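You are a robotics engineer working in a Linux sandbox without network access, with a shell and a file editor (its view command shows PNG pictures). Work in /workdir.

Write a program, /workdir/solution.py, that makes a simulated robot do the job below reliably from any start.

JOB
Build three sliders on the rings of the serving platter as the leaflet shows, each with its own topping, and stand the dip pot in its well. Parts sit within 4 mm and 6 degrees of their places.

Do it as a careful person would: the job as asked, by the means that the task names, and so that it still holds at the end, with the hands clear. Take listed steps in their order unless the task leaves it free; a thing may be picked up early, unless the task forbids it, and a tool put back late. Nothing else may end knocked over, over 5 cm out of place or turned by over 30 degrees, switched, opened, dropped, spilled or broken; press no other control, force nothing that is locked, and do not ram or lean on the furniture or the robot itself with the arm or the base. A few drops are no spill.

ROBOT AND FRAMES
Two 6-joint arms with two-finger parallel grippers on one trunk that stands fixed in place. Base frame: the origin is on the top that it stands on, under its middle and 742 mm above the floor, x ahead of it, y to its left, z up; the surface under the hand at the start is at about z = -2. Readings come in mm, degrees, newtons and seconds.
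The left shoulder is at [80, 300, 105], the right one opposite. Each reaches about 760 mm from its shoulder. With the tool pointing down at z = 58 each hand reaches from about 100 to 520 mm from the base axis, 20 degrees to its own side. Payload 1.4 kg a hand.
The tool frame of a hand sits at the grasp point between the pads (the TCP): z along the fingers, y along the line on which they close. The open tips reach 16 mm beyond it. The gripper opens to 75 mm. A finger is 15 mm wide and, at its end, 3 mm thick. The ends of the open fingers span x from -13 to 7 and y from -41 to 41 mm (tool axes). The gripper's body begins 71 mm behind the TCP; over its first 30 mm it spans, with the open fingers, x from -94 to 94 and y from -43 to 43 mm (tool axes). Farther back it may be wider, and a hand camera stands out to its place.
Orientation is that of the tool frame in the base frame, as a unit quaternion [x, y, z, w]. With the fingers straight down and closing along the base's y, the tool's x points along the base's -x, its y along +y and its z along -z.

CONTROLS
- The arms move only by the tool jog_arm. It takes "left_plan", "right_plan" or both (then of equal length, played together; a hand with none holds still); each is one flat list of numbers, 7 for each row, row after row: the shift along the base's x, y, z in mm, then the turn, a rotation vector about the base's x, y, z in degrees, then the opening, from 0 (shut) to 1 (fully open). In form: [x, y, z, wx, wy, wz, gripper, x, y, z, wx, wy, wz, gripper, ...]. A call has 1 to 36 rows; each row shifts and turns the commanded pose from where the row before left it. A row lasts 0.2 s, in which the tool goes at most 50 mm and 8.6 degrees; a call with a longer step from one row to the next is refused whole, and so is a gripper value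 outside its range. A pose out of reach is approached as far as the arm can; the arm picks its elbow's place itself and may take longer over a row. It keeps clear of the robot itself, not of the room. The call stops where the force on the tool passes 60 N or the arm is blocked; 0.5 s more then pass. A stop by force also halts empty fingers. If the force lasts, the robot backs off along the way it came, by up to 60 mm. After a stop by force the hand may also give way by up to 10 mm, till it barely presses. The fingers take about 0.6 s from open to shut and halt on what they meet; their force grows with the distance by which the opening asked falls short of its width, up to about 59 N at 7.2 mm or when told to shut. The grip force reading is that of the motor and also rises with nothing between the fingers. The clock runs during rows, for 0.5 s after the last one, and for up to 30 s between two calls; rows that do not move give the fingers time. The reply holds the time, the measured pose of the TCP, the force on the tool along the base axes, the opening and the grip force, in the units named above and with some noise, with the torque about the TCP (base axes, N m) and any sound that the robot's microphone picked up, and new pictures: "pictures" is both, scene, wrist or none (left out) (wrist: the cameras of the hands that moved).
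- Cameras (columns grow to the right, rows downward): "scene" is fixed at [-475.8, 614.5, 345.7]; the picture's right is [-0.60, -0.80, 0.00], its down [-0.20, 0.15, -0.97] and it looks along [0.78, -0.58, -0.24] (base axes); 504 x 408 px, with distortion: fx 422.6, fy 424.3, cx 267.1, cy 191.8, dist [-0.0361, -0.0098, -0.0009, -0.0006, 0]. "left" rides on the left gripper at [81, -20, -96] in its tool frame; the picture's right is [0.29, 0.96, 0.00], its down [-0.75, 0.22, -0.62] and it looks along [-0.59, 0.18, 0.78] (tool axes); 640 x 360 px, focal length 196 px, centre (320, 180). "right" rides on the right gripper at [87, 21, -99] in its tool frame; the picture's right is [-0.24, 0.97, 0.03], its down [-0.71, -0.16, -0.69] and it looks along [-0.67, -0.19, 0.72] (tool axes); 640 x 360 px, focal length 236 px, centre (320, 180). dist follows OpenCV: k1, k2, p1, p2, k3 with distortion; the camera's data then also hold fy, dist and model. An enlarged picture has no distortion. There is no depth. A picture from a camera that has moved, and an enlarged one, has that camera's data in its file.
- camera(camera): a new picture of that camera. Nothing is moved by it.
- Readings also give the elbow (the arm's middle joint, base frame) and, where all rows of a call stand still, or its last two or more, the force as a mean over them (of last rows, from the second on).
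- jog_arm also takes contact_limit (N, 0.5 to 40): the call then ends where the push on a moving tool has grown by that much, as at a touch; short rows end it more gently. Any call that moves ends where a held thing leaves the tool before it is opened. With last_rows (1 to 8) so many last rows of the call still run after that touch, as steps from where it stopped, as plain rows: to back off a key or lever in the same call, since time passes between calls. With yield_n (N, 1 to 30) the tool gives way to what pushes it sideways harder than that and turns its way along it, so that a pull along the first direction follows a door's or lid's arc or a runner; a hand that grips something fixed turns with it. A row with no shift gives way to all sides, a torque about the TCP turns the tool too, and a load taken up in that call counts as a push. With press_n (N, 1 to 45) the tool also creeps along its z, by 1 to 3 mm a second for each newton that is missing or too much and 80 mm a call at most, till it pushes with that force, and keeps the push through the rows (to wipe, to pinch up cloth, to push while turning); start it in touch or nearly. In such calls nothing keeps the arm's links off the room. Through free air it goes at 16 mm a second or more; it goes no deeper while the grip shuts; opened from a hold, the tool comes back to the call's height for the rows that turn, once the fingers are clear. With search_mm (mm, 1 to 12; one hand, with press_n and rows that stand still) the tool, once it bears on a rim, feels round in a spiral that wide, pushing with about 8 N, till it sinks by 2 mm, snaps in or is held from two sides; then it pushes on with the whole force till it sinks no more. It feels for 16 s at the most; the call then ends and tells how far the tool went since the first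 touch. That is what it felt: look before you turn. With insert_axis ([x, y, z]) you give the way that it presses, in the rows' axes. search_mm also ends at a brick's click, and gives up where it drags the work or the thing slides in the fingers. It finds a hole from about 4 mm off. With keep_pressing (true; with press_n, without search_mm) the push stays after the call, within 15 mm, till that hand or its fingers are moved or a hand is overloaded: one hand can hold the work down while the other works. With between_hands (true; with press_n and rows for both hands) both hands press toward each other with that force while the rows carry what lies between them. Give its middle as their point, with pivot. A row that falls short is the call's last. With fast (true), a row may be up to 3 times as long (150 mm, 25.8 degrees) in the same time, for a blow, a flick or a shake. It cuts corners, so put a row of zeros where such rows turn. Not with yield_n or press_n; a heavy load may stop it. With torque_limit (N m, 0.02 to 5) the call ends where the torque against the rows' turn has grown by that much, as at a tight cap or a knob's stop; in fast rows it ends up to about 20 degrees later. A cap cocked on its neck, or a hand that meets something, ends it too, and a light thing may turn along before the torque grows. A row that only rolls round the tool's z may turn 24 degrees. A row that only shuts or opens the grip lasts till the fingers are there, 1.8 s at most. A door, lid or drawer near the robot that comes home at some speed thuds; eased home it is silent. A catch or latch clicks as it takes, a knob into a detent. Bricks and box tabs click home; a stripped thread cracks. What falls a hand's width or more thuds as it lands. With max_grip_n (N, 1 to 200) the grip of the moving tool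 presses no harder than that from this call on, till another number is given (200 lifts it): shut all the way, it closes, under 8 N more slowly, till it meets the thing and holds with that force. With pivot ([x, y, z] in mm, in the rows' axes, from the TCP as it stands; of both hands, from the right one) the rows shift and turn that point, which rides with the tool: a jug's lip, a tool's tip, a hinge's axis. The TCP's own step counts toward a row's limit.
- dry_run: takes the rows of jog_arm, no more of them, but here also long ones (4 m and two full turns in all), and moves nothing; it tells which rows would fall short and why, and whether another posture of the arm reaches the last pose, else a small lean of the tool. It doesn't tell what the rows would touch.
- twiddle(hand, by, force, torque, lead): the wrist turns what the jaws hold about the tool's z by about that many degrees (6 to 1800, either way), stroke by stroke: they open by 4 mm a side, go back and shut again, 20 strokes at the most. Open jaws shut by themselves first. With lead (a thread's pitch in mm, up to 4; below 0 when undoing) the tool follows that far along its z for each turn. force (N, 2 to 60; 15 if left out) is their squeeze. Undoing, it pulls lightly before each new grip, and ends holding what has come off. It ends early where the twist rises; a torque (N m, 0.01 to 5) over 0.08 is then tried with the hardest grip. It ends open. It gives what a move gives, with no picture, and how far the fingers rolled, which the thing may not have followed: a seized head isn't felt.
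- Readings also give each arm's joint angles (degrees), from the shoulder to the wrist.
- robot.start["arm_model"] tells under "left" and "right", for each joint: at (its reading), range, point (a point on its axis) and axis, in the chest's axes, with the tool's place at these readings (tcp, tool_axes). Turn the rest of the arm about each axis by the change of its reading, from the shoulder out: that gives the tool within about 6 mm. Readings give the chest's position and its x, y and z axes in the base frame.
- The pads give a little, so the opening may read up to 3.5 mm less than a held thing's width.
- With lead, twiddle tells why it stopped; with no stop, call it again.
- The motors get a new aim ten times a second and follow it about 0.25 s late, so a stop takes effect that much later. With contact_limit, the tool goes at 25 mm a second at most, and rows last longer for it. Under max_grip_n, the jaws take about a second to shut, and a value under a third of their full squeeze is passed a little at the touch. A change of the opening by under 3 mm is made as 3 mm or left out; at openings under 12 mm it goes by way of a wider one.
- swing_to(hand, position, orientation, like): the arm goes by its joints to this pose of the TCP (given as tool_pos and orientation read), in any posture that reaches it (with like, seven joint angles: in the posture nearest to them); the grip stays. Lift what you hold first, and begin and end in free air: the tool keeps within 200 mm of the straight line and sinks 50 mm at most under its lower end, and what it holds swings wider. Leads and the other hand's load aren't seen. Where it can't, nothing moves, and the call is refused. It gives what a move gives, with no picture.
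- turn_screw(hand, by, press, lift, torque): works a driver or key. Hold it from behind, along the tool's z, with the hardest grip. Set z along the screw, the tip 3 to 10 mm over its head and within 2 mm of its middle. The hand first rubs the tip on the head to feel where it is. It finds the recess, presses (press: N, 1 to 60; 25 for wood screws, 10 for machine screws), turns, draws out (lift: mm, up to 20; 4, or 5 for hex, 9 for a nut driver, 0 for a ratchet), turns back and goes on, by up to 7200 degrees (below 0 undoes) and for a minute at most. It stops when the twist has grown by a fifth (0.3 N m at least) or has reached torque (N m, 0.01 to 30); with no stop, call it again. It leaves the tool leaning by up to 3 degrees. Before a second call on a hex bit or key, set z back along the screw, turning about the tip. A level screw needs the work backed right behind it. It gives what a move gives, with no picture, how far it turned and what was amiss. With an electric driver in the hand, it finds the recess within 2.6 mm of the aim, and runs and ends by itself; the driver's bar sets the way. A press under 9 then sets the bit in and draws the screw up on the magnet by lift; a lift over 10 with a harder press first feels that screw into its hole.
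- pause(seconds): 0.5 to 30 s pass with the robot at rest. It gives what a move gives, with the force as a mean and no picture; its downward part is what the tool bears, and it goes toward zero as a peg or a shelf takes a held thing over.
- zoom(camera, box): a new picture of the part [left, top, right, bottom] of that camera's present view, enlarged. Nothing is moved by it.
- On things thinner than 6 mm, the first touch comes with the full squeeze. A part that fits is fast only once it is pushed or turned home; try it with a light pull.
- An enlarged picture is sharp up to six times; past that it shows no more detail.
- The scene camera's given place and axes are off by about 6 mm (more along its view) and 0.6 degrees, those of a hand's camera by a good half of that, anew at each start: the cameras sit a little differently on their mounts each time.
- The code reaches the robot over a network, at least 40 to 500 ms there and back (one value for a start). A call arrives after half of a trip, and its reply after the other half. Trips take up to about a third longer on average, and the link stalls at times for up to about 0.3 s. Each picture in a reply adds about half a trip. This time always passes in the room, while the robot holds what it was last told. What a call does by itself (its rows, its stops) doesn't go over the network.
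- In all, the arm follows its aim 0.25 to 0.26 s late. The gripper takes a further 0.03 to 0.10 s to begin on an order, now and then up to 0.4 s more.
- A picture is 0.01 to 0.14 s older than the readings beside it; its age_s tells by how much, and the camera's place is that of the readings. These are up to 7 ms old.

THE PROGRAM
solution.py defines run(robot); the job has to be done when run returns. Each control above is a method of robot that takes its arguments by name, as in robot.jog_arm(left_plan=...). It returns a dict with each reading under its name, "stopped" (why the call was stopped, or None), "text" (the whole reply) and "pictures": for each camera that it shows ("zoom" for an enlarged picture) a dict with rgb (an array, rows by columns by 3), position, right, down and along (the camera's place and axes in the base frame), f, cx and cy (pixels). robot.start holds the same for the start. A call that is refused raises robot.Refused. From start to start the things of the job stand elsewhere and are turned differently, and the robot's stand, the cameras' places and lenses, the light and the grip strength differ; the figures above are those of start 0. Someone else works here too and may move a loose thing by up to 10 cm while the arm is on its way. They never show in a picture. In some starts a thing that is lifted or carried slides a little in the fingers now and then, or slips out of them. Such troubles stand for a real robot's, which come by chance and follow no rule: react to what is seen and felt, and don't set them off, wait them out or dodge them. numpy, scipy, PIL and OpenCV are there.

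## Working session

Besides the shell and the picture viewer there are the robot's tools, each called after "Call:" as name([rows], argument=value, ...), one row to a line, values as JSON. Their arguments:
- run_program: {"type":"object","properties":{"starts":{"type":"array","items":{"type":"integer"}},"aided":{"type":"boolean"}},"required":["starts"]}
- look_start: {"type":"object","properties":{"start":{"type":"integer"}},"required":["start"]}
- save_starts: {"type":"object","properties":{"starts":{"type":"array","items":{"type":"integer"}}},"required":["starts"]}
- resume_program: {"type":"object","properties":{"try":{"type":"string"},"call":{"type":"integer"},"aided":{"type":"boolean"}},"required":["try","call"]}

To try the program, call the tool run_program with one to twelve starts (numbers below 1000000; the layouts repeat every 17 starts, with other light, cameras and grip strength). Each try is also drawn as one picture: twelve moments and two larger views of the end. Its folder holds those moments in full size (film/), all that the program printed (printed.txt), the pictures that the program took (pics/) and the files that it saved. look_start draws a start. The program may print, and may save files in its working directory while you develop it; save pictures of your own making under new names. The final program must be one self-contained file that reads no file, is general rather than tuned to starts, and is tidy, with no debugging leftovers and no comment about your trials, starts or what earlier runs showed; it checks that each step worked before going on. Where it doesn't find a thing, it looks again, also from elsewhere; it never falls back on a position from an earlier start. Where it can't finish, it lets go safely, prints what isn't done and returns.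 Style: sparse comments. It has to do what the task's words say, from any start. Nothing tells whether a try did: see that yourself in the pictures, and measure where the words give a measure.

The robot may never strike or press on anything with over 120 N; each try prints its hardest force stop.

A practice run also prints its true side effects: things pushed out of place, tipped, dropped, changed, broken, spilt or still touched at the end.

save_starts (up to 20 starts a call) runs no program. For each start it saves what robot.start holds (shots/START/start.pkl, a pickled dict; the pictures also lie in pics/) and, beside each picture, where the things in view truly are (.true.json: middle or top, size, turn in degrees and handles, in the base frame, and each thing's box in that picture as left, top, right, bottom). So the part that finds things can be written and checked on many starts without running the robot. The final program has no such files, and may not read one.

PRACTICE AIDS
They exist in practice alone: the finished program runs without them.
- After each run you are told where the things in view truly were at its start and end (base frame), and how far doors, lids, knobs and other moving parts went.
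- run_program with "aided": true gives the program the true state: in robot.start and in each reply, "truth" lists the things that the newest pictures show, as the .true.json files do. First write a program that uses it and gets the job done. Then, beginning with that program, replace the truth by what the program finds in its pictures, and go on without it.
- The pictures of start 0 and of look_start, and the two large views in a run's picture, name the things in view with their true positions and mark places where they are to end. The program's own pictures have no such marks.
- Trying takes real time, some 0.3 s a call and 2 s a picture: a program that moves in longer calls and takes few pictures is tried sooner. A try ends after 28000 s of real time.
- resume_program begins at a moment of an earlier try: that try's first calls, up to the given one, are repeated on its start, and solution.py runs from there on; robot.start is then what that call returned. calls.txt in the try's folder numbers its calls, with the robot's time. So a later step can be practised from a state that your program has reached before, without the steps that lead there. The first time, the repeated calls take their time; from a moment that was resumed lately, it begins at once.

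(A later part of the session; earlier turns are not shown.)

View /workdir/dev/m1.png

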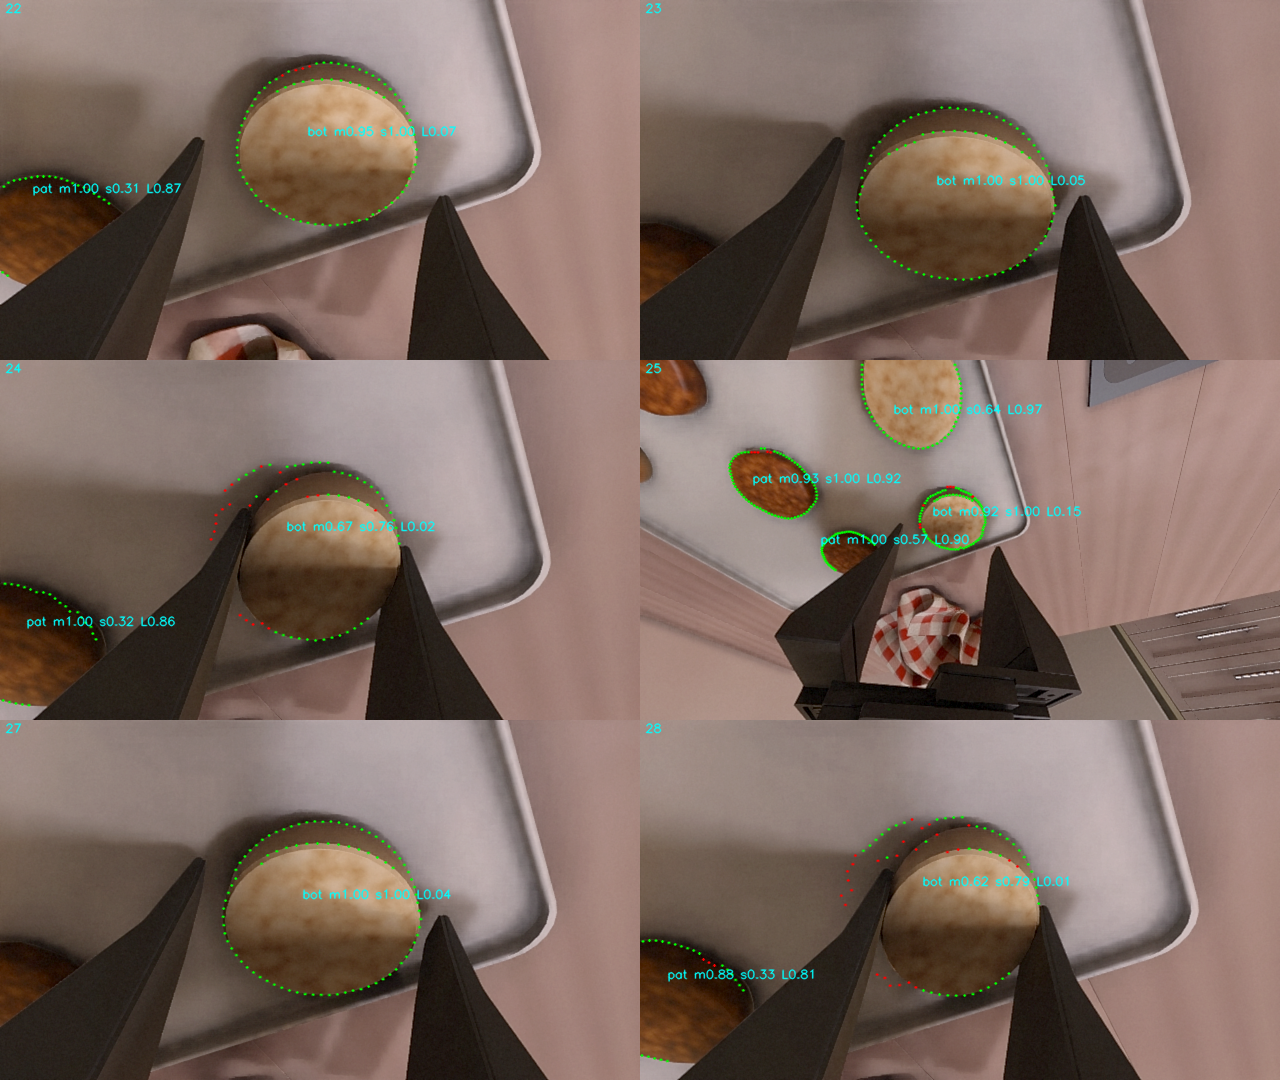

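```bash
cd /workdir && ls && ls runs | tail -20 && cat dev/mk.sh && wc -l dev/src/*.py && cat dev/src/a_head.py dev/src/b_vision.py
```

```text
dev
pics
runs
shots
solution.py
start0
007_start103
007_start104
007_start105
007_start106
007_start107
007_start108
007_start109
007_start110
008_start111
008_start112
008_start113
008_start114
008_start115
008_start116
008_start117
008_start118
009_start22
010_start0
011_start0
012_start0
#!/bin/sh
# mk.sh -> solution.py with debug lines and logger; mk.sh final -> clean file
cd /workdir
if [ "$1" = final ]; then cat dev/src/*.py | grep -v '#D$' > solution.py; else cat dev/src/*.py dev/logger.py > solution.py; fi
python3 -c "import ast;ast.parse(open('solution.py').read())"
  117 dev/src/a_head.py
  237 dev/src/b_vision.py
   89 dev/src/c_arm.py
  289 dev/src/d_scene.py
  118 dev/src/e_plan.py
  306 dev/src/f_job.py
 1156 total
"""Build three sliders on the serving platter and stand the dip pot in its well.

The hand cameras fit the outlines of the parts and the platter. All fits go into one
adjustment that finds the things, their common size and the errors of the arms together.
"""
from copy import copy
from itertools import combinations, product
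from types import SimpleNamespace

import cv2
import numpy as np
from numpy.linalg import inv, norm, solve
from scipy.ndimage import gaussian_filter1d
from scipy.optimize import least_squares, linear_sum_assignment
from scipy.spatial.transform import Rotation

DEG = np.pi / 180
UP = np.array([0., 0., 1.])
DOWN = np.diag([-1., 1., -1.])

# Shapes in mm at nominal size, as (radius, height) from the foot up.
PROFILE = {
    'dip pot': [(21.5, 0), (23, 2), (26, 35), (25.2, 36)],
    'bottom bun': [(26.5, 0), (28.5, 2.5), (29, 6), (29, 14.5), (28.3, 16)],
    'patty': [(24.8, 0), (26.8, 2), (27.3, 5), (27.3, 9), (26.8, 12), (24.8, 14)],
    'tomato': [(24.8, 0), (25.8, 2), (25.8, 8), (24.8, 10)],
    'onion': [(24, 0), (25, 2), (25, 8), (24, 10)],
    'pineapple': [(26.8, 0), (27.5, 1.5), (27.5, 9.5), (26.8, 11)],
    'top bun': [(27.5, 0), (29, 3), (29, 9), (27.5, 14.5), (24, 19.5), (19, 23.5), (12, 26.5), (4, 28)],
}
KINDS = list(PROFILE)
HEIGHT = {kind: shape[-1][1] for kind, shape in PROFILE.items()}
RADIUS = {kind: max(shape)[0] for kind, shape in PROFILE.items()}
RIM = {'dip pot': (23.8, 35.3), 'bottom bun': (28.3, 16), 'tomato': (25.2, 10), 'onion': (22.8, 10),
       'pineapple': (26.8, 11)}
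SAUCE = (23.2, 29)
TRAY_FLOOR, TRAY_RIM = 3.8, 12.

# Mean and spread of each kind's appearance().
LOOKS = {
    'dip pot': ([3.75, 1.05, 0.31, -1.85, -1.8], [0.35, 0.25, 0.25, 0.7, 0.45]),
    'bottom bun': ([5.0, 0.23, 0.44, -2.3, -2.0], [0.25, 0.1, 0.12, 0.3, 0.3]),
    'patty': ([4.1, 0.64, 0.44, -1.5, -1.6], [0.3, 0.12, 0.2, 0.3, 0.3]),
    'tomato': ([4.45, 1.27, 0.51, -1.45, -1.45], [0.25, 0.23, 0.42, 0.25, 0.3]),
    'onion': ([5.0, 0.23, 0.02, -2.2, -1.95], [0.25, 0.1, 0.1, 0.45, 0.55]),
    'pineapple': ([4.9, 0.25, 1.15, -1.9, -0.65], [0.25, 0.11, 0.25, 0.3, 0.3]),
    'top bun': ([4.47, 0.55, 0.52, -0.85, -1.2], [0.25, 0.15, 0.15, 0.3, 0.3]),
}

# The platter's frame lies in the middle of its top.
BOARD, BOARD_HEIGHT = np.array([149.5, 79.5, 0.]), 18.
RINGS, RING_RADIUS = np.array([[-97., -32, 0], [0, -32, 0], [97, -32, 0]]), 33.
WELL, WELL_RADIUS, WELL_DEPTH = np.array([48.4, 44, 0]), 24., 7.

# The leaflet: the pot first, then these layers, each listed from the ring farthest from the well.
LAYERS = [['bottom bun'] * 3, ['patty'] * 3, ['tomato', 'onion', 'pineapple'], ['top bun'] * 3]
KIT = ['dip pot'] + sum(LAYERS, [])

# Sections of a finger in the tool frame: z, least x, greatest x, thickness.
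FINGER = [(16, -7, 4.3, 2.6), (-8, -27, 3.3, 8), (-20, -38, 5, 13), (-40, -70, 8, 20), (-50, -95, 9, 23),
          (-62, -95, 9, 25)]
PAD = 0.7


def rot(v):
    return cv2.Rodrigues(np.array(v, float))[0]


def rotvec(R):
    return cv2.Rodrigues(np.array(R, float))[0][:, 0]


def skew(v):
    return np.array([[0, -v[2], v[1]], [v[2], 0, -v[0]], [-v[1], v[0], 0]])


def lever(v):
    """Maps a small shift and turn at one point to those at a point v away."""
    M = np.eye(6)
    M[:3, 3:] = -skew(v)
    return M


def twice(R):
    M = np.zeros((6, 6))
    M[:3, :3] = M[3:, 3:] = R
    return M


def lean(axis):
    """The least rotation that takes the vertical to this axis."""
    v = np.cross(UP, axis)
    return rot(v / (norm(v) + 1e-12) * np.arctan2(norm(v), axis[2]))


def apart(a, b):
    return norm(a[..., :2] - b[..., :2], axis=-1)


def circle(radius, z, n):
    a = (np.arange(n) + 0.5) * 2 * np.pi / n
    e = np.column_stack([np.cos(a), np.sin(a), 0 * a])
    return e * radius + z * UP, np.cross(UP, e)


def finger(width, side):
    return np.array([[[x, side * (width / 2 + PAD + y), z] for x, y in ((a, 0), (b, 0), (b, t), (a, t))]
                     for z, a, b, t in FINGER])


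CLOUD = {kind: np.vstack([circle(r, z, 72)[0] for r, z in shape]) for kind, shape in PROFILE.items()}


class Unfinished(Exception):
    pass


class View:
    """A hand camera's picture, with the camera's pose and a map of what hides what."""

    def __init__(self, picture):
        self.image = picture['rgb'].astype(np.float32)
        self.f, self.centre = picture['f'], np.array([picture['cx'], picture['cy']]) - 0.5
        self.p = np.array(picture['position'], float)
        self.R = rot(rotvec(np.column_stack([picture['right'], picture['down'], picture['along']])))
        self.cover = np.zeros(self.image.shape[:2], np.uint8)

    def project(self, X):
        d = (X - self.p) @ self.R
        return self.centre + self.f * d[..., :2] / np.maximum(d[..., 2:], 5.)

    def sample(self, u, image=None):
        u = np.float32(u)
        return cv2.remap(self.image if image is None else image, u[..., 0], u[..., 1], cv2.INTER_LINEAR,
                         borderMode=cv2.BORDER_REPLICATE)

    def sees(self, u, rank=200):
        u = np.float32(u)
        return cv2.remap(self.cover, u[..., 0], u[..., 1], cv2.INTER_NEAREST,
                         borderValue=255).reshape(u.shape[:-1]) <= rank

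    def hide(self, X, rank):
        if ((X - self.p) @ self.R[:, 2]).min() > 10:
            hull = cv2.convexHull(np.int32(np.rint(self.project(X))))
            cv2.fillConvexPoly(self.cover, hull, rank)
            cv2.polylines(self.cover, [hull], True, rank, int(self.f / 70))


def tones(rgb):
    v = np.log(rgb + 12)
    return np.stack([np.log(rgb.mean(-1) + 12), v[..., 0] - v[..., 1], v[..., 1] - v[..., 2]], -1)


def circles(view, z, centre, half, radii, least):
    """Centres of round outlines on a level plane, best first."""
    cell = 2.
    t = np.arange(-half, half + 1, cell)
    X = np.stack(np.broadcast_arrays(centre[0] + t[None], centre[1] + t[:, None], z), -1)
    u = view.project(X)
    plan = cv2.GaussianBlur(tones(view.sample(u)), (0, 0), 1) * np.float32([1, 2.5, 2.5])
    gx, gy = cv2.Sobel(plan, -1, 1, 0) / 8, cv2.Sobel(plan, -1, 0, 1) / 8
    a, b = (gx * gx - gy * gy).sum(-1), (2 * gx * gy).sum(-1)
    free = np.float32(view.sees(u))
    weight = free / (np.hypot(a, b) + 0.03 ** 2)
    n = int(max(radii) / cell) + 4
    y, x = np.mgrid[-n:n + 1, -n:n + 1] * cell
    angle, best = 2 * np.arctan2(y, x), 0
    for radius in radii:
        k = np.exp(-0.5 * ((np.hypot(x, y) - radius) / 1.6) ** 2)
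        k /= k.sum()
        score = cv2.filter2D(a * weight, -1, k * np.cos(angle)) + cv2.filter2D(b * weight, -1, k * np.sin(angle))
        best = np.maximum(best, score / np.maximum(cv2.filter2D(free, -1, k), 0.75))
    peaks = (best >= cv2.dilate(best, np.ones((19, 19)))) & (best > least)
    return X[peaks][np.argsort(-best[peaks])]


def outline(view, kind, p, R, size):
    """Points, tangents and types of the edges that a thing shows, in its own frame."""
    eye = (view.p - p) @ R / size
    if kind == 'ring':
        edges = [(*circle(RING_RADIUS, 0, 48), 'line')]
    elif kind == 'platter':
        P, T = circle(1, 0, 48)
        edges = [(c + RING_RADIUS * P, T, 'line') for c in RINGS] + [(WELL + WELL_RADIUS * P, T, 'wood')]
        corners = BOARD * [[-1, -1, 0], [1, -1, 0], [1, 1, 0], [-1, 1, 0]]
        for a, b in zip(corners, np.roll(corners, -1, 0)):
            t = np.linspace(0.04, 0.96, int(norm(b - a) / 12))[:, None]
            edges.append((a + t * (b - a), (b - a) / 300 + 0 * t, 'wood'))
    else:
        P = CLOUD[kind]
        u = view.project(p + size * P @ R.T)
        hull = cv2.convexHull(np.float32(u), returnPoints=False)[:, 0]
        hull = np.r_[hull, hull[0]]
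        way = np.r_[0, np.cumsum(norm(np.diff(u[hull], axis=0), axis=1))]
        t = (np.arange(72) / 72 + [[-0.006], [0], [0.006]]) % 1 * way[-1]
        before, here, after = np.stack([np.interp(t, way, P[hull, k]) for k in range(3)], -1)
        edges = [(here, (after - before) / 2, 'step' if kind == 'dip pot' else 'colour')]
        if kind in RIM:
            radius, z = RIM[kind]
            Q, T = circle(radius, z, 64)
            shown = (Q[:, :2] @ eye[:2] > radius * (radius + 0.25 * norm(eye))) | (kind == 'onion')
            if kind == 'dip pot':
                drop = (eye[2] - SAUCE[1]) / max(eye[2] - z, 1)
                shown = norm((eye + (Q - eye) * drop)[:, :2], axis=1) < SAUCE[0]
                S = circle(*SAUCE, 64)[0]
                inside = norm((eye + (S - eye) / drop)[:, :2], axis=1) < radius
                edges.append((S[inside], T[inside], 'colour'))
            edges.append((Q[shown], T[shown], 'step'))
    return (np.vstack([e[0] for e in edges]), np.vstack([e[1] for e in edges]),
            np.concatenate([np.full(len(e[0]), e[2]) for e in edges]))


def edge_strength(view, u, normal, types, step, count, width):
    """Edge strength across an outline, plain and as a share between 0 and 1."""
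    at = u[:, None] + (np.arange(-count - 8, count + 9) * step[:, None])[..., None] * normal[:, None]
    side = (normal[:, ::-1] * [1, -1] * width[:, None])[:, None]
    strip = np.mean([view.sample(at + k * side) for k in (-1, -0.5, 0, 0.5, 1)], 0)
    mean = gaussian_filter1d(strip, 3, axis=1) + 12
    level = norm(mean, axis=2)
    change = 4 * gaussian_filter1d(strip, 1.6, axis=1, order=1)
    grey = (change * mean).sum(2) / level
    # Shadows change brightness alone, so food is outlined mostly by its change of hue.
    hue = np.maximum((change ** 2).sum(2) - grey ** 2, 0)
    edge = np.sqrt(9 * hue + (np.where(types == 'colour', 0.3, 1)[:, None] * grey) ** 2)
    light = gaussian_filter1d(strip.sum(2), 2, axis=1)
    flanks = np.roll(light, 8, 1), np.roll(light, -8, 1)
    ridge = (light - sum(flanks) / 2) * (light - np.maximum(*flanks) > 0.5 * abs(flanks[0] - flanks[1]))
    plain = np.where((types == 'line')[:, None], ridge, edge)
    return plain[:, 8:-8], (plain ** 2 / (plain ** 2 + (0.25 * level) ** 2))[:, 8:-8]


def fit(view, kind, p, R, size, reach=4., tilt=1.5, rank=200):
    """Moves a thing's outline onto the edges near it. Gives None if too little of it is in view."""
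    p0, R0 = p, R
    ray = (p - view.p) / norm(p - view.p)
    prior = np.eye(6) / (tilt * DEG) ** 2
    prior[:3, :3] = inv(np.eye(3) + np.outer(ray, ray)) / reach ** 2
    for stage, tolerance in enumerate([reach] + [3.] * (2 if tilt > 5 else 0) + [2., 1.2, 0.8]):
        P, T, types = outline(view, kind, p, R, size)
        X, T = p + size * P @ R.T, T @ R.T
        u, d = view.project(X), (X - view.p) @ view.R
        n = (view.project(X + T) - view.project(X - T))[:, ::-1] * [1, -1]
        n /= norm(n, axis=1)[:, None] + 1e-9
        shown = view.sees(u + 2.5 * n, rank) & view.sees(u - 2.5 * n, rank) & (d[:, 2] > 30)
        if shown.sum() < 20:
            return None
        X, u, d, n, types = X[shown], u[shown], d[shown], n[shown], types[shown]
        g = np.column_stack([n, -(n * d[:, :2]).sum(1) / d[:, 2]]) * (view.f / d[:, 2:]) @ view.R.T
        px = norm(g, axis=1)
        step, count, rows = np.maximum(0.3 * px, 0.5), int(5 * tolerance + 4), np.arange(len(u))
        plain, share = edge_strength(view, u, n, types, step, count, 1.2 * px)
        if stage == 0:
            t = np.linspace(-reach, reach, 2 * int(reach) + 1)
            shifts = np.stack(np.meshgrid(t, t, np.linspace(-reach, reach, 7)), -1).reshape(-1, 3) @ lean(ray).T
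            k = np.clip(np.rint(shifts @ g.T / step).astype(int) + count, 0, 2 * count)
            p = p + shifts[np.argmax(share[rows, k].mean(1) - 0.02 * (shifts @ prior[:3, :3] * shifts).sum(1))]
            continue
        offset = np.arange(-count, count + 1) * step[:, None]
        limit = tolerance * np.maximum(px, 1.2)
        share[:, 1:-1] *= (plain[:, 1:-1] > plain[:, :-2]) & (plain[:, 1:-1] >= plain[:, 2:])
        k = 1 + (share * np.exp(-0.5 * (offset / limit[:, None] / 1.5) ** 2))[:, 1:-1].argmax(1)
        a, b, c = plain[rows, k - 1], plain[rows, k], plain[rows, k + 1]
        found = offset[rows, k] + step * np.clip(0.5 * (a - c) / np.minimum(a - 2 * b + c, -1e-9), -1, 1)
        weight = share[rows, k] * np.where(types == 'wood', 0.15, 1) / (0.4 ** 2 + (0.35 * px) ** 2)
        J = np.hstack([g, np.cross(X - p, g)])
        pull, x = prior @ np.r_[p - p0, rotvec(R @ R0.T)], np.zeros(6)
        for _ in range(5):
            w = weight / (1 + ((found - J @ x) / limit / 0.7) ** 2) ** 2
            information = J.T @ (w[:, None] * J)
            x = solve(information + prior, J.T @ (w * found) - pull)
        p, R = p + x[:3], rot(x[3:]) @ R
    on_edge = (abs(found - J @ x) < 1.3 * limit) & (share[rows, k] > 0.2)
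    return SimpleNamespace(kind=kind, p=p, R=R, size=size, information=information, shown=shown.mean(),
                           match=on_edge.mean(), evidence=share[rows, k] @ on_edge, points=u + found[:, None] * n, on_edge=on_edge)


def appearance(view, found, rank=200):
    """Brightness, two hues, and the contrast of the light and dark specks on a part's top."""
    radii = np.arange(3, 20, 2.)
    z = {'dip pot': 32 + 0 * radii, 'top bun': 28 - radii ** 2 / 85}.get(found.kind, HEIGHT[found.kind] + 0 * radii)
    P = np.vstack([circle(r, h, int(3 * r))[0] for r, h in zip(radii, z)])
    u = view.project(found.p + found.size * P @ found.R.T)
    u = u[view.sees(u, rank)]
    if len(u) < 120:
        return None
    T = tones(view.sample(u[None])[0])
    dark, middle, light = np.percentile(T[:, 0], [7, 50, 93])
    return np.r_[np.median(T, 0), np.log(light - middle + 0.03), np.log(middle - dark + 0.03)]


def likeness(view, found, rank=200):
    """Between 0 and 1: how well outline and colours agree with the kind that was fitted."""
    if found is None:
        return 0.
    shape = np.clip((found.match - 0.4) / 0.45, 0, 1)
    if found.kind == 'platter':
        return shape

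    def band(radius, z):
        u = view.project(found.p + found.size * circle(radius, z, 48)[0] @ found.R.T)
        return np.median(tones(view.sample(u[None])[0]), 0)

    if found.kind == 'ring':
        return shape * (norm(band(18, 0) - band(41, 0)) < 0.4)
    if found.kind == 'dip pot':
        shape *= np.clip((band(8, 32)[1] - band(25, 33)[1]) / 0.45, 0.1, 1)
    seen = appearance(view, found, rank)
    if seen is None:
        return 0.
    mean, spread = LOOKS[found.kind]
    return shape / (1 + (np.sum(((seen - mean) / spread) ** 2) / 16) ** 2)


def confirmed(view, found, rank=200):
    """Whether a thing is where it was expected. Unlike likeness(), this puts up with shadow and glare."""
    if found is None or found.match < 0.55:
        return False
    if found.kind == 'platter' or (found.match > 0.85 and found.shown > 0.6):
        return True
    seen = appearance(view, found, rank)
    mean, spread = LOOKS[found.kind]
    return seen is not None and norm(((seen - mean) / spread)[1:3]) < 4


def fingertips(view, width):
    """How far the camera sits from its stated place, from the open tips in a view given in the tool frame."""
    blurred = cv2.GaussianBlur(np.log(view.image.max(2) + 12), (0, 0), 1)
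    slope = np.dstack([cv2.Sobel(blurred, -1, 1, 0), cv2.Sobel(blurred, -1, 0, 1)]) / 8
    tips, seen, scores = [], [], []
    for side in (-1, 1):
        X = finger(width, side)[:2].reshape(-1, 3)
        u = view.project(X)
        hull = cv2.convexHull(np.float32(u), returnPoints=False)[:, 0]
        points, normals = [], []
        for a, b in zip(hull, np.roll(hull, -1)):
            if min(a, b) < 4:
                d = u[b] - u[a]
                count = 16 if max(a, b) > 3 else int(norm(d) / 2) + 1
                n = np.array([d[1], -d[0]]) / norm(d)
                points += [u[a] + (i + 0.5) / count * d for i in range(count)]
                normals += [n * np.sign(n @ (u[a] - u.mean(0)))] * count
        best = np.zeros(2)
        for t in (np.arange(-40., 41), np.linspace(-1, 1, 17)):
            shifts = best + np.stack(np.meshgrid(t, t), -1).reshape(-1, 2)
            g = view.sample(np.array(points) + shifts[:, None], slope)
            score = ((g * normals).sum(2) / (norm(g, axis=2) + 0.12)).mean(1)
            best = shifts[score.argmax()]
        tips.append(X[:4].mean(0))
        seen.append(view.project(tips[-1]) + best)
        scores.append(score.max())
    result = least_squares(lambda d: (view.project(np.array(tips) - d) - seen).ravel(), np.zeros(3))
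    return result.x, min(scores) * (abs(result.fun).max() < 3 and norm(result.x) < 22)
```

```bash
cd /workdir && cat dev/src/c_arm.py dev/src/d_scene.py
```

```text
class Arm:
    """Kinematics of one arm, its latest readings, and the errors that separate them from the truth."""

    # Expected errors: joint zeros, joint gains, sag with reach, base shift and turn, tool shift and turn.
    SPREAD = np.r_[np.array([.7, .9, .7, 2.5, 2.5, 2.5, .15, .3, .3, .3, .5, .15, .3, .3]) * DEG,
                   9, 7, 4, np.array([.6, .9, .3]) * DEG, 1, 1, 1, np.full(3, .4 * DEG)]

    def __init__(self, name, start):
        model, chest, real = start['arm_model'][name], np.array(start['chest position']), [0, 1, 3, 4, 5, 6]
        self.name, self.side = name, 1 if name == 'left' else -1
        self.limits = ((np.array(model['range']) - np.array(model['at'])[:, None]) * DEG)[real]
        self.points = np.array(model['point'])[real] + chest
        self.axes = np.array([a / norm(a) for a in np.array(model['axis'])[real]])
        self.tcp, self.tool = model['tcp'] + chest, rot(rotvec(np.array(model['tool_axes']).T))
        self.base = self.points[0] * [1, 1, 0]
        self.wrist = self.points[5] + self.axes[5] * ((self.points[4] - self.points[5]) @ self.axes[5])
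        self.errors, self.slack = np.zeros(len(self.SPREAD)), np.zeros(6)
        self.opening, self.held = 75., None
        self.read(start)
        view = View(start['pictures'][name])
        self.stated_eye, self.eye_axes = (view.p - self.p) @ self.R, self.R.T @ view.R
        self.eye = self.stated_eye

    def read(self, reply):
        self.p = np.array(reply[self.name + '_tool_pos'], float)
        self.R = Rotation.from_quat(reply[self.name + '_orientation']).as_matrix()
        self.width = reply[self.name + '_grip_width']

    def joints(self, p, R):
        """Joint angles, counted from those at the start, and how many degrees they stay within their limits."""
        turn = R @ self.tool.T
        wrist, rest = p + turn @ (self.wrist - self.tcp) - self.base, self.wrist - self.base
        swing = np.arctan2(wrist[1], wrist[0]) - np.arctan2(rest[1], rest[0])
        back, across = rot(-swing * UP), self.axes[1]
        plane = np.cross(across, UP) - 1j * UP
        roll_axis = back @ turn @ self.axes[5]
        yaw = np.arcsin(self.axes[5] @ across) - np.arcsin(np.clip(roll_axis @ across, -1, 1))
        pitch = np.angle((roll_axis @ plane) / (self.axes[5] @ plane))
        roll = rotvec((rot(pitch * across) @ rot(yaw * self.axes[4])).T @ back @ turn) @ self.axes[5]
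        upper, fore, hand = np.diff([*self.points[1:4], self.wrist], axis=0) @ plane
        span = (back @ wrist + self.base - self.points[1]) @ plane - hand * np.exp(1j * pitch)
        cosine = (abs(span) ** 2 - abs(upper) ** 2 - abs(fore) ** 2) / (2 * abs(upper * fore))
        bend = np.arccos(np.clip(cosine, -1, 1))
        elbow = bend - np.angle(fore / upper)
        shoulder = np.angle(span / (upper + fore * np.exp(1j * elbow)))
        q = np.array([swing * self.axes[0, 2], shoulder, elbow, pitch - shoulder - elbow, yaw, roll])
        return q, min(*(q - self.limits[:, 0]), *(self.limits[:, 1] - q), bend - 22 * DEG) / DEG

    def locate(self, q, slack):
        """The hand's true pose at these joint angles, and how it depends on the errors."""
        e = self.errors
        blend = np.hstack([np.eye(6), np.diag(q), q[1] * np.eye(6)[:, 2:4]])
        R = rot(e[17:20])
        t = self.base + e[14:17] - R @ self.base
        points, axes = [], []
        for point, axis, angle in zip(self.points, self.axes, q + blend @ e[:14]):
            points.append(R @ point + t)
            axes.append(R @ axis)
            R = R @ rot(angle * axis)
            t = points[-1] - R @ point
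        p, R = R @ (self.tcp + self.tool @ e[20:23]) + t, R @ self.tool @ rot(e[23:26])
        by_joint = np.vstack([np.cross(axes, p - points).T, np.transpose(axes)])
        return p + slack[:3], rot(slack[3:]) @ R, np.hstack([by_joint @ blend, lever(p - self.base), twice(R)])

    def pose(self):
        return self.locate(self.joints(self.p, self.R)[0], self.slack)[:2]

    def reading_for(self, p, R):
        """What the arm reads when the hand truly is at this pose, and the joints' margin there."""
        read_p, read_R = p, R
        for _ in range(4):
            q, margin = self.joints(read_p, read_R)
            true_p, true_R, _ = self.locate(q, self.slack)
            read_p, read_R = read_p + p - true_p, R @ true_R.T @ read_R
        return read_p, read_R, margin

    def bearing(self, p):
        return np.arctan2(p[1] - self.base[1], p[0] - self.base[0]) / DEG

    def station(self, outward, reach, z, tilt=0):
        bearing = self.side * outward
        return self.base + rot(bearing * DEG * UP) @ [reach, 0, z], attitude(bearing, tilt)


def attitude(yaw, tilt):
    """Fingers down, closing level, their tips leaning by tilt toward the direction yaw."""
    return rot(yaw * DEG * UP) @ rot([0, -tilt * DEG, 0]) @ DOWN


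class Thing:
    """A part, by the middle of its foot, or the platter. Its height is rest @ (table, tray floor, size)."""

    def __init__(self, kind, p, R, rest):
        self.kind, self.p, self.R, self.rest = kind, p, R, rest
        self.place = None


ON_TRAY = np.array([1., 1., 0.])


def on_platter(height=0.):
    return np.array([1., 0., BOARD_HEIGHT + height])


class Scene:
    """What the cameras have seen, and the estimate that explains it best."""

    # Table height, tray floor, common size; then for each kind its own size and the bias of its edges in pixels.
    USUAL = np.r_[-4, TRAY_FLOOR, 1, np.zeros(2 * len(KINDS))]
    SPREAD = np.r_[8, 0.3, 0.06, [0.01, 0.3] * len(KINDS)]

    def __init__(self, arms):
        self.arms, self.views, self.parts, self.platter = arms, [], [], None
        self.common = self.USUAL.copy()

    @property
    def size(self):
        return self.common[2]

    def level(self, rest):
        return rest @ self.common[:3]

    def spot(self, point):
        return self.platter.p + self.size * self.platter.R @ point

    def top(self, part):
        return (part.p + self.size * CLOUD[part.kind] @ part.R.T)[:, 2].max()

    def covered(self, part):
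        return any(apart(other.p, part.p) < 25 and other.p[2] > part.p[2] + 4 for other in self.parts)

    def add(self, arm, picture):
        view = View(picture)
        R = view.R @ arm.eye_axes.T
        view.q = arm.joints(view.p - R @ arm.stated_eye, R)[0]
        view.arm, view.width, view.slack, view.seen = arm, arm.width, np.zeros(6), {}
        self.aim(view)
        self.mask(view)
        self.views.append(view)
        return view

    @staticmethod
    def aim(view):
        view.hand_p, view.hand_R, by_errors = view.arm.locate(view.q, view.slack)
        view.p, view.R = view.hand_p + view.hand_R @ view.arm.eye, view.hand_R @ view.arm.eye_axes
        return by_errors

    def mask(self, view):
        view.cover[:] = 0
        order = sorted(self.parts, key=lambda t: t.p[2] - apart(t.p, view.p))
        view.rank = {part: i + 1 for i, part in enumerate(order)}
        for part in order:
            view.hide(part.p + self.size * CLOUD[part.kind] @ part.R.T, view.rank[part])
        held = view.arm.held
        if held:
            view.hide(view.hand_p + (held.p + self.size * CLOUD[held.part.kind] @ held.R.T) @ view.hand_R.T, 200)
        for sections in (finger(view.width, -1), finger(view.width, 1)):
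            for pair in zip(sections, sections[1:]):
                view.hide(view.hand_p + np.vstack(pair) @ view.hand_R.T, 255)

    @staticmethod
    def sighting(view, found):
        """A fit in the camera's frame, with the errors that averaging over edge points does not remove."""
        d = (found.p - view.p) @ view.R
        information = twice(view.R.T) @ found.information @ twice(view.R)
        if found.kind == 'platter':
            noise, depth = np.diag([0.1] * 3 + [0.002] * 3) ** 2, 0.002
        else:
            noise, depth = np.diag([0.25 + 0.3 * norm(d) / view.f] * 3 + [0.03] * 3) ** 2, 0.008
            axis = found.R[:, 2] @ view.R
            noise[3:, 3:] += 100 * np.outer(axis, axis)
        noise[:3, :3] += depth ** 2 * np.outer(d, d)
        return SimpleNamespace(kind=found.kind, d=d / found.size, R=view.R.T @ found.R, shown=found.shown,
                               weight=solve(np.eye(6) + information @ noise, information))

    def sighted(self, view, sighting):
        """The pose that one sighting gives, and how its place depends on the common values."""
        factor = np.zeros(len(self.common))
        factor[2] = 1
        if sighting.kind in KINDS:
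            i = 3 + 2 * KINDS.index(sighting.kind)
            factor[i:i + 2] = 1, sighting.d[2] / view.f / RADIUS[sighting.kind]
        ray = view.R @ sighting.d
        return view.p + ray * (factor @ self.common), view.R @ sighting.R, np.outer(ray, factor)

    def adjust(self, rounds=2):
        """Robust least squares over the common values, the arms' errors, the things and each view's slack."""
        views = [view for view in self.views if view.seen]
        things = list(dict.fromkeys(thing for view in views for thing in view.seen))
        ends = np.cumsum([0, len(self.common)] + [len(Arm.SPREAD)] * 2 + [6] * len(things))
        index = {key: slice(a, b) for key, a, b in zip([self, *self.arms, *things], ends, ends[1:])}
        n, stiff = ends[-1], np.repeat([0.5, 0.2 * DEG], 3) ** -2
        for _ in range(rounds):
            H, b, slacks = np.zeros((n, n)), np.zeros(n), []
            prior = np.r_[self.SPREAD, Arm.SPREAD, Arm.SPREAD] ** -2
            H[np.diag_indices(n)] = np.r_[prior, np.tile([1e-4] * 3 + [1.] * 3, len(things))]
            b[:len(prior)] = -prior * np.concatenate([self.common - self.USUAL] + [a.errors for a in self.arms])
            for thing in things:
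                if thing.rest is not None:
                    i = index[thing].start
                    columns = [0, 1, 2, i + 2, i + 3, i + 4]
                    J = np.hstack([np.outer([-1, 0, 0], thing.rest), np.eye(3)])
                    w = np.array([0.15 if thing.place is None else 0.5, 0.001, 0.001]) ** -2
                    H[np.ix_(columns, columns)] += J.T * w @ J
                    b[columns] -= J.T * w @ [thing.p[2] - self.level(thing.rest), -thing.R[1, 2], thing.R[0, 2]]
            for view in views:
                by_errors = self.aim(view)
                columns = np.r_[(index[self], index[view.arm], *(index[thing] for thing in view.seen))]
                m, own = len(columns), np.eye(6 * len(view.seen))
                rows, weighted, misses = [], [], []
                for k, (thing, sighting) in enumerate(view.seen.items()):
                    p, R, by_common = self.sighted(view, sighting)
                    turn = rotvec(R @ thing.R.T) if thing.kind == 'platter' else skew(thing.R[:, 2]) @ R[:, 2]
                    miss, by_hand = np.concatenate([p - thing.p, turn]), lever(p - view.hand_p)
                    rows.append(np.hstack([np.vstack([by_common, 0 * by_common]), by_hand @ by_errors,
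                                           -own[6 * k:6 * k + 6], by_hand]))
                    weighted.append(sighting.weight @ rows[-1] / (1 + miss @ sighting.weight @ miss / 20))
                    misses.append(miss)
                A, c = np.vstack(rows).T @ np.vstack(weighted), -np.concatenate(misses) @ np.vstack(weighted)
                slack = solve(A[m:, m:] + np.diag(stiff), np.column_stack([A[m:, :m], c[m:] - stiff * view.slack]))
                H[np.ix_(columns, columns)] += A[:m, :m] - A[:m, m:] @ slack[:, :m]
                b[columns] += c[:m] - A[:m, m:] @ slack[:, m]
                slacks.append((columns, slack))
            x = solve(H, b)
            self.common += x[index[self]]
            for arm in self.arms:
                arm.errors += x[index[arm]]
            for thing in things:
                thing.p, thing.R = thing.p + x[index[thing]][:3], rot(x[index[thing]][3:]) @ thing.R
            for view, (columns, slack) in zip(views, slacks):
                view.slack = view.slack + slack[:, -1] - slack[:, :-1] @ x[columns]
        for view in self.views:
            self.aim(view)

    def detect(self, view, kinds, z, tilt=3.):
        """Things of these kinds that stand at about height z: the best fit and the likeness to each kind."""
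        centre = view.p + view.R[:, 2] * 150
        spots = list(circles(view, z + 14, centre, 300, np.arange(21, 39, 1.5), 0.42)[:20])
        if 'dip pot' in kinds:
            spots += list(circles(view, z + 35, centre, 300, np.arange(20, 30, 1.5), 0.42)[:20])
        detections = []
        for spot in spots:
            fits, scores = {}, {}
            for kind in kinds if spot[2] < z + 20 else ['dip pot']:
                foot = z + (BOARD_HEIGHT - TRAY_FLOOR) * (kind == 'ring')
                height = foot + {'ring': 0, 'dip pot': 34, 'bottom bun': 14, 'top bun': 12}.get(kind, 8)
                p = view.p + (spot - view.p) * (view.p[2] - height) / (view.p[2] - spot[2])
                guess = SimpleNamespace(kind=kind, p=np.r_[p[:2], foot], R=np.eye(3), size=self.size, match=1)
                if likeness(view, guess) > 0.02:
                    found = fit(view, kind, guess.p, guess.R, self.size, 12., tilt)
                    if found and found.shown > 0.55 and abs(found.p[2] - foot) < 0.15 * norm(p - view.p):
                        fits[kind], scores[kind] = found, likeness(view, found)
            if scores and max(scores.values()) > 0.25:
                detections.append((fits[max(scores, key=scores.get)], scores))
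        detections.sort(key=lambda d: -max(d[1].values()) * d[0].match)
        return [d for i, d in enumerate(detections) if all(apart(d[0].p, e[0].p) > 35 for e in detections[:i])]

    def take_stock(self):
        """Builds the map from all views so far. Gives the names of what is still missing."""
        self.parts, self.platter, entries = [], None, []
        for view in self.views:
            self.mask(view)
            if not hasattr(view, 'detections'):
                view.detections = [(self.sighting(view, found), scores)
                                   for found, scores in self.detect(view, KINDS + ['ring'], self.level(ON_TRAY))]
            entries += [(view, *detection) for detection in view.detections]
        entries.sort(key=lambda e: norm(e[1].d) / max(e[2].values()))
        for gate in (0, 18, 25, 30, 30):
            votes = {}
            for view in self.views:
                view.seen = {}
            for view, sighting, scores in entries:
                rest = on_platter() if sighting.kind == 'ring' else ON_TRAY
                ray = view.R @ sighting.d
                p = view.p + ray * ((self.level(rest) - view.p[2]) / ray[2] if gate else self.size)
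                thing = min(votes, key=lambda t: apart(t.p, p), default=None)
                if thing is None or apart(thing.p, p) >= gate:
                    thing = Thing(sighting.kind, p, np.eye(3), rest)
                    votes[thing] = dict.fromkeys(KINDS + ['ring'], 0.)
                if thing.kind == sighting.kind:
                    view.seen[thing] = sighting
                for kind, score in scores.items():
                    votes[thing][kind] += score ** 2 * min(1, (260 / norm(sighting.d)) ** 2)
            self.adjust(5)
        rings = [t for t in votes if max(votes[t], key=votes[t].get) == 'ring']
        others = [t for t in votes if t not in rings]
        table = np.array([[votes[t][kind] for kind in KIT] for t in others]).reshape(-1, len(KIT))
        missing = list(KIT)
        for i, j in zip(*linear_sum_assignment(table, maximize=True)):
            if table[i, j] > max(0.6, 0.4 * table[i].max()):
                self.parts.append(Thing(KIT[j], others[i].p, np.eye(3), ON_TRAY))
                missing.remove(KIT[j])
        self.platter = self.find_platter([ring.p for ring in rings], self.views)
        for _ in range(2):
            for view in self.views:
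                self.track(view, 8.)
            self.adjust(4)
        return missing + ['platter'] * (self.platter is None)

    def find_platter(self, rings, views):
        guesses = []
        for (a, b), (i, j) in product(combinations(rings, 2), product(range(3), repeat=2)):
            if i != j and abs(apart(a, b) / apart(RINGS[i], RINGS[j]) / self.size - 1) < 0.1:
                d = (b - a) * np.sign(j - i)
                R = rot(np.arctan2(d[1], d[0]) * UP)
                p = (a + b - self.size * R @ (RINGS[i] + RINGS[j])) / 2
                if all(apart(p, guess.p) > 20 for guess in guesses):
                    guesses.append(Thing('platter', np.r_[p[:2], self.level(on_platter())], R, on_platter()))
        evidence = {}
        for guess in guesses:
            fits = [fit(view, 'platter', guess.p, guess.R, self.size, 8.) for view in views]
            if any(found and found.match > 0.65 and found.shown > 0.4 for found in fits):
                evidence[guess] = sum(found.evidence for found in fits if found)
        print('platter evidence', np.round(sorted(evidence.values())))  #D
        return max(evidence, key=evidence.get, default=None)

    def track(self, view, reach):
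        """Fits all known things in a view. Gives those that should be in plain sight and are not."""
        self.mask(view)
        view.seen, absent = {}, []
        for thing in [p for p in self.parts if not self.covered(p)] + [self.platter] * bool(self.platter):
            distance, rank = norm(thing.p - view.p), view.rank.get(thing, 0)
            if distance > 400:
                continue
            found = fit(view, thing.kind, thing.p, thing.R, self.size, reach, 8 if thing.rest is None else 1.5, rank)
            if found and found.shown > (0.15 if thing is self.platter else 0.45):
                if confirmed(view, found, rank):
                    view.seen[thing] = self.sighting(view, found)
                elif found.shown > 0.6 and distance < 280:
                    absent.append(thing)
        return absent

    def forget(self, thing):
        """The thing has moved: its earlier sightings go on serving the arms' calibration only."""
        former = copy(thing)
        for view in self.views:
            if thing in view.seen:
                view.seen[former] = view.seen.pop(thing)

    def missing(self):
        kinds = list(KIT)
        for part in self.parts + [arm.held.part for arm in self.arms if arm.held]:
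            kinds.remove(part.kind)
        return kinds

    def update(self, view):
        """Takes a new view in, following things that have shifted. Gives those that are gone."""
        absent = self.track(view, 8.)
        self.adjust()
        shifted = False
        for thing, sighting in list(view.seen.items()):
            p = self.sighted(view, sighting)[0]
            distance = norm(p - view.p)
            if sighting.shown > 0.6 and norm(np.cross(p - thing.p, p - view.p)) > (1 + distance / 100) * distance:
                print('   shifted', thing.kind, p - thing.p, distance)  #D
                del view.seen[thing]
                if distance < 260:
                    self.forget(thing)
                    view.seen[thing], thing.p, shifted = sighting, p, True
        if shifted:
            self.adjust()
        view.arm.slack = view.slack
        return absent

    def discover(self, view, kinds):
        """A part of one of these kinds that is not on the map, at whatever height it lies."""
        best, part = 0.6, None
        highest = max([self.top(p) for p in self.parts if p.place is not None] + [self.level(on_platter())])
        for z in np.arange(self.level(ON_TRAY), highest + 10, 16):
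            for found, scores in self.detect(view, sorted(set(kinds)), z, 10.):
                middle = found.p + HEIGHT[found.kind] / 2 * found.R[:, 2]
                known = any(apart(middle, p.p) < 35 and middle[2] < self.top(p) + 2 for p in self.parts)
                score = scores[found.kind] * (0.5 + found.match / 2)
                if score > best and not known and self.level(ON_TRAY) - 14 < found.p[2] < highest + 15:
                    best, part = score, Thing(found.kind, found.p, found.R, None)
        return part
```

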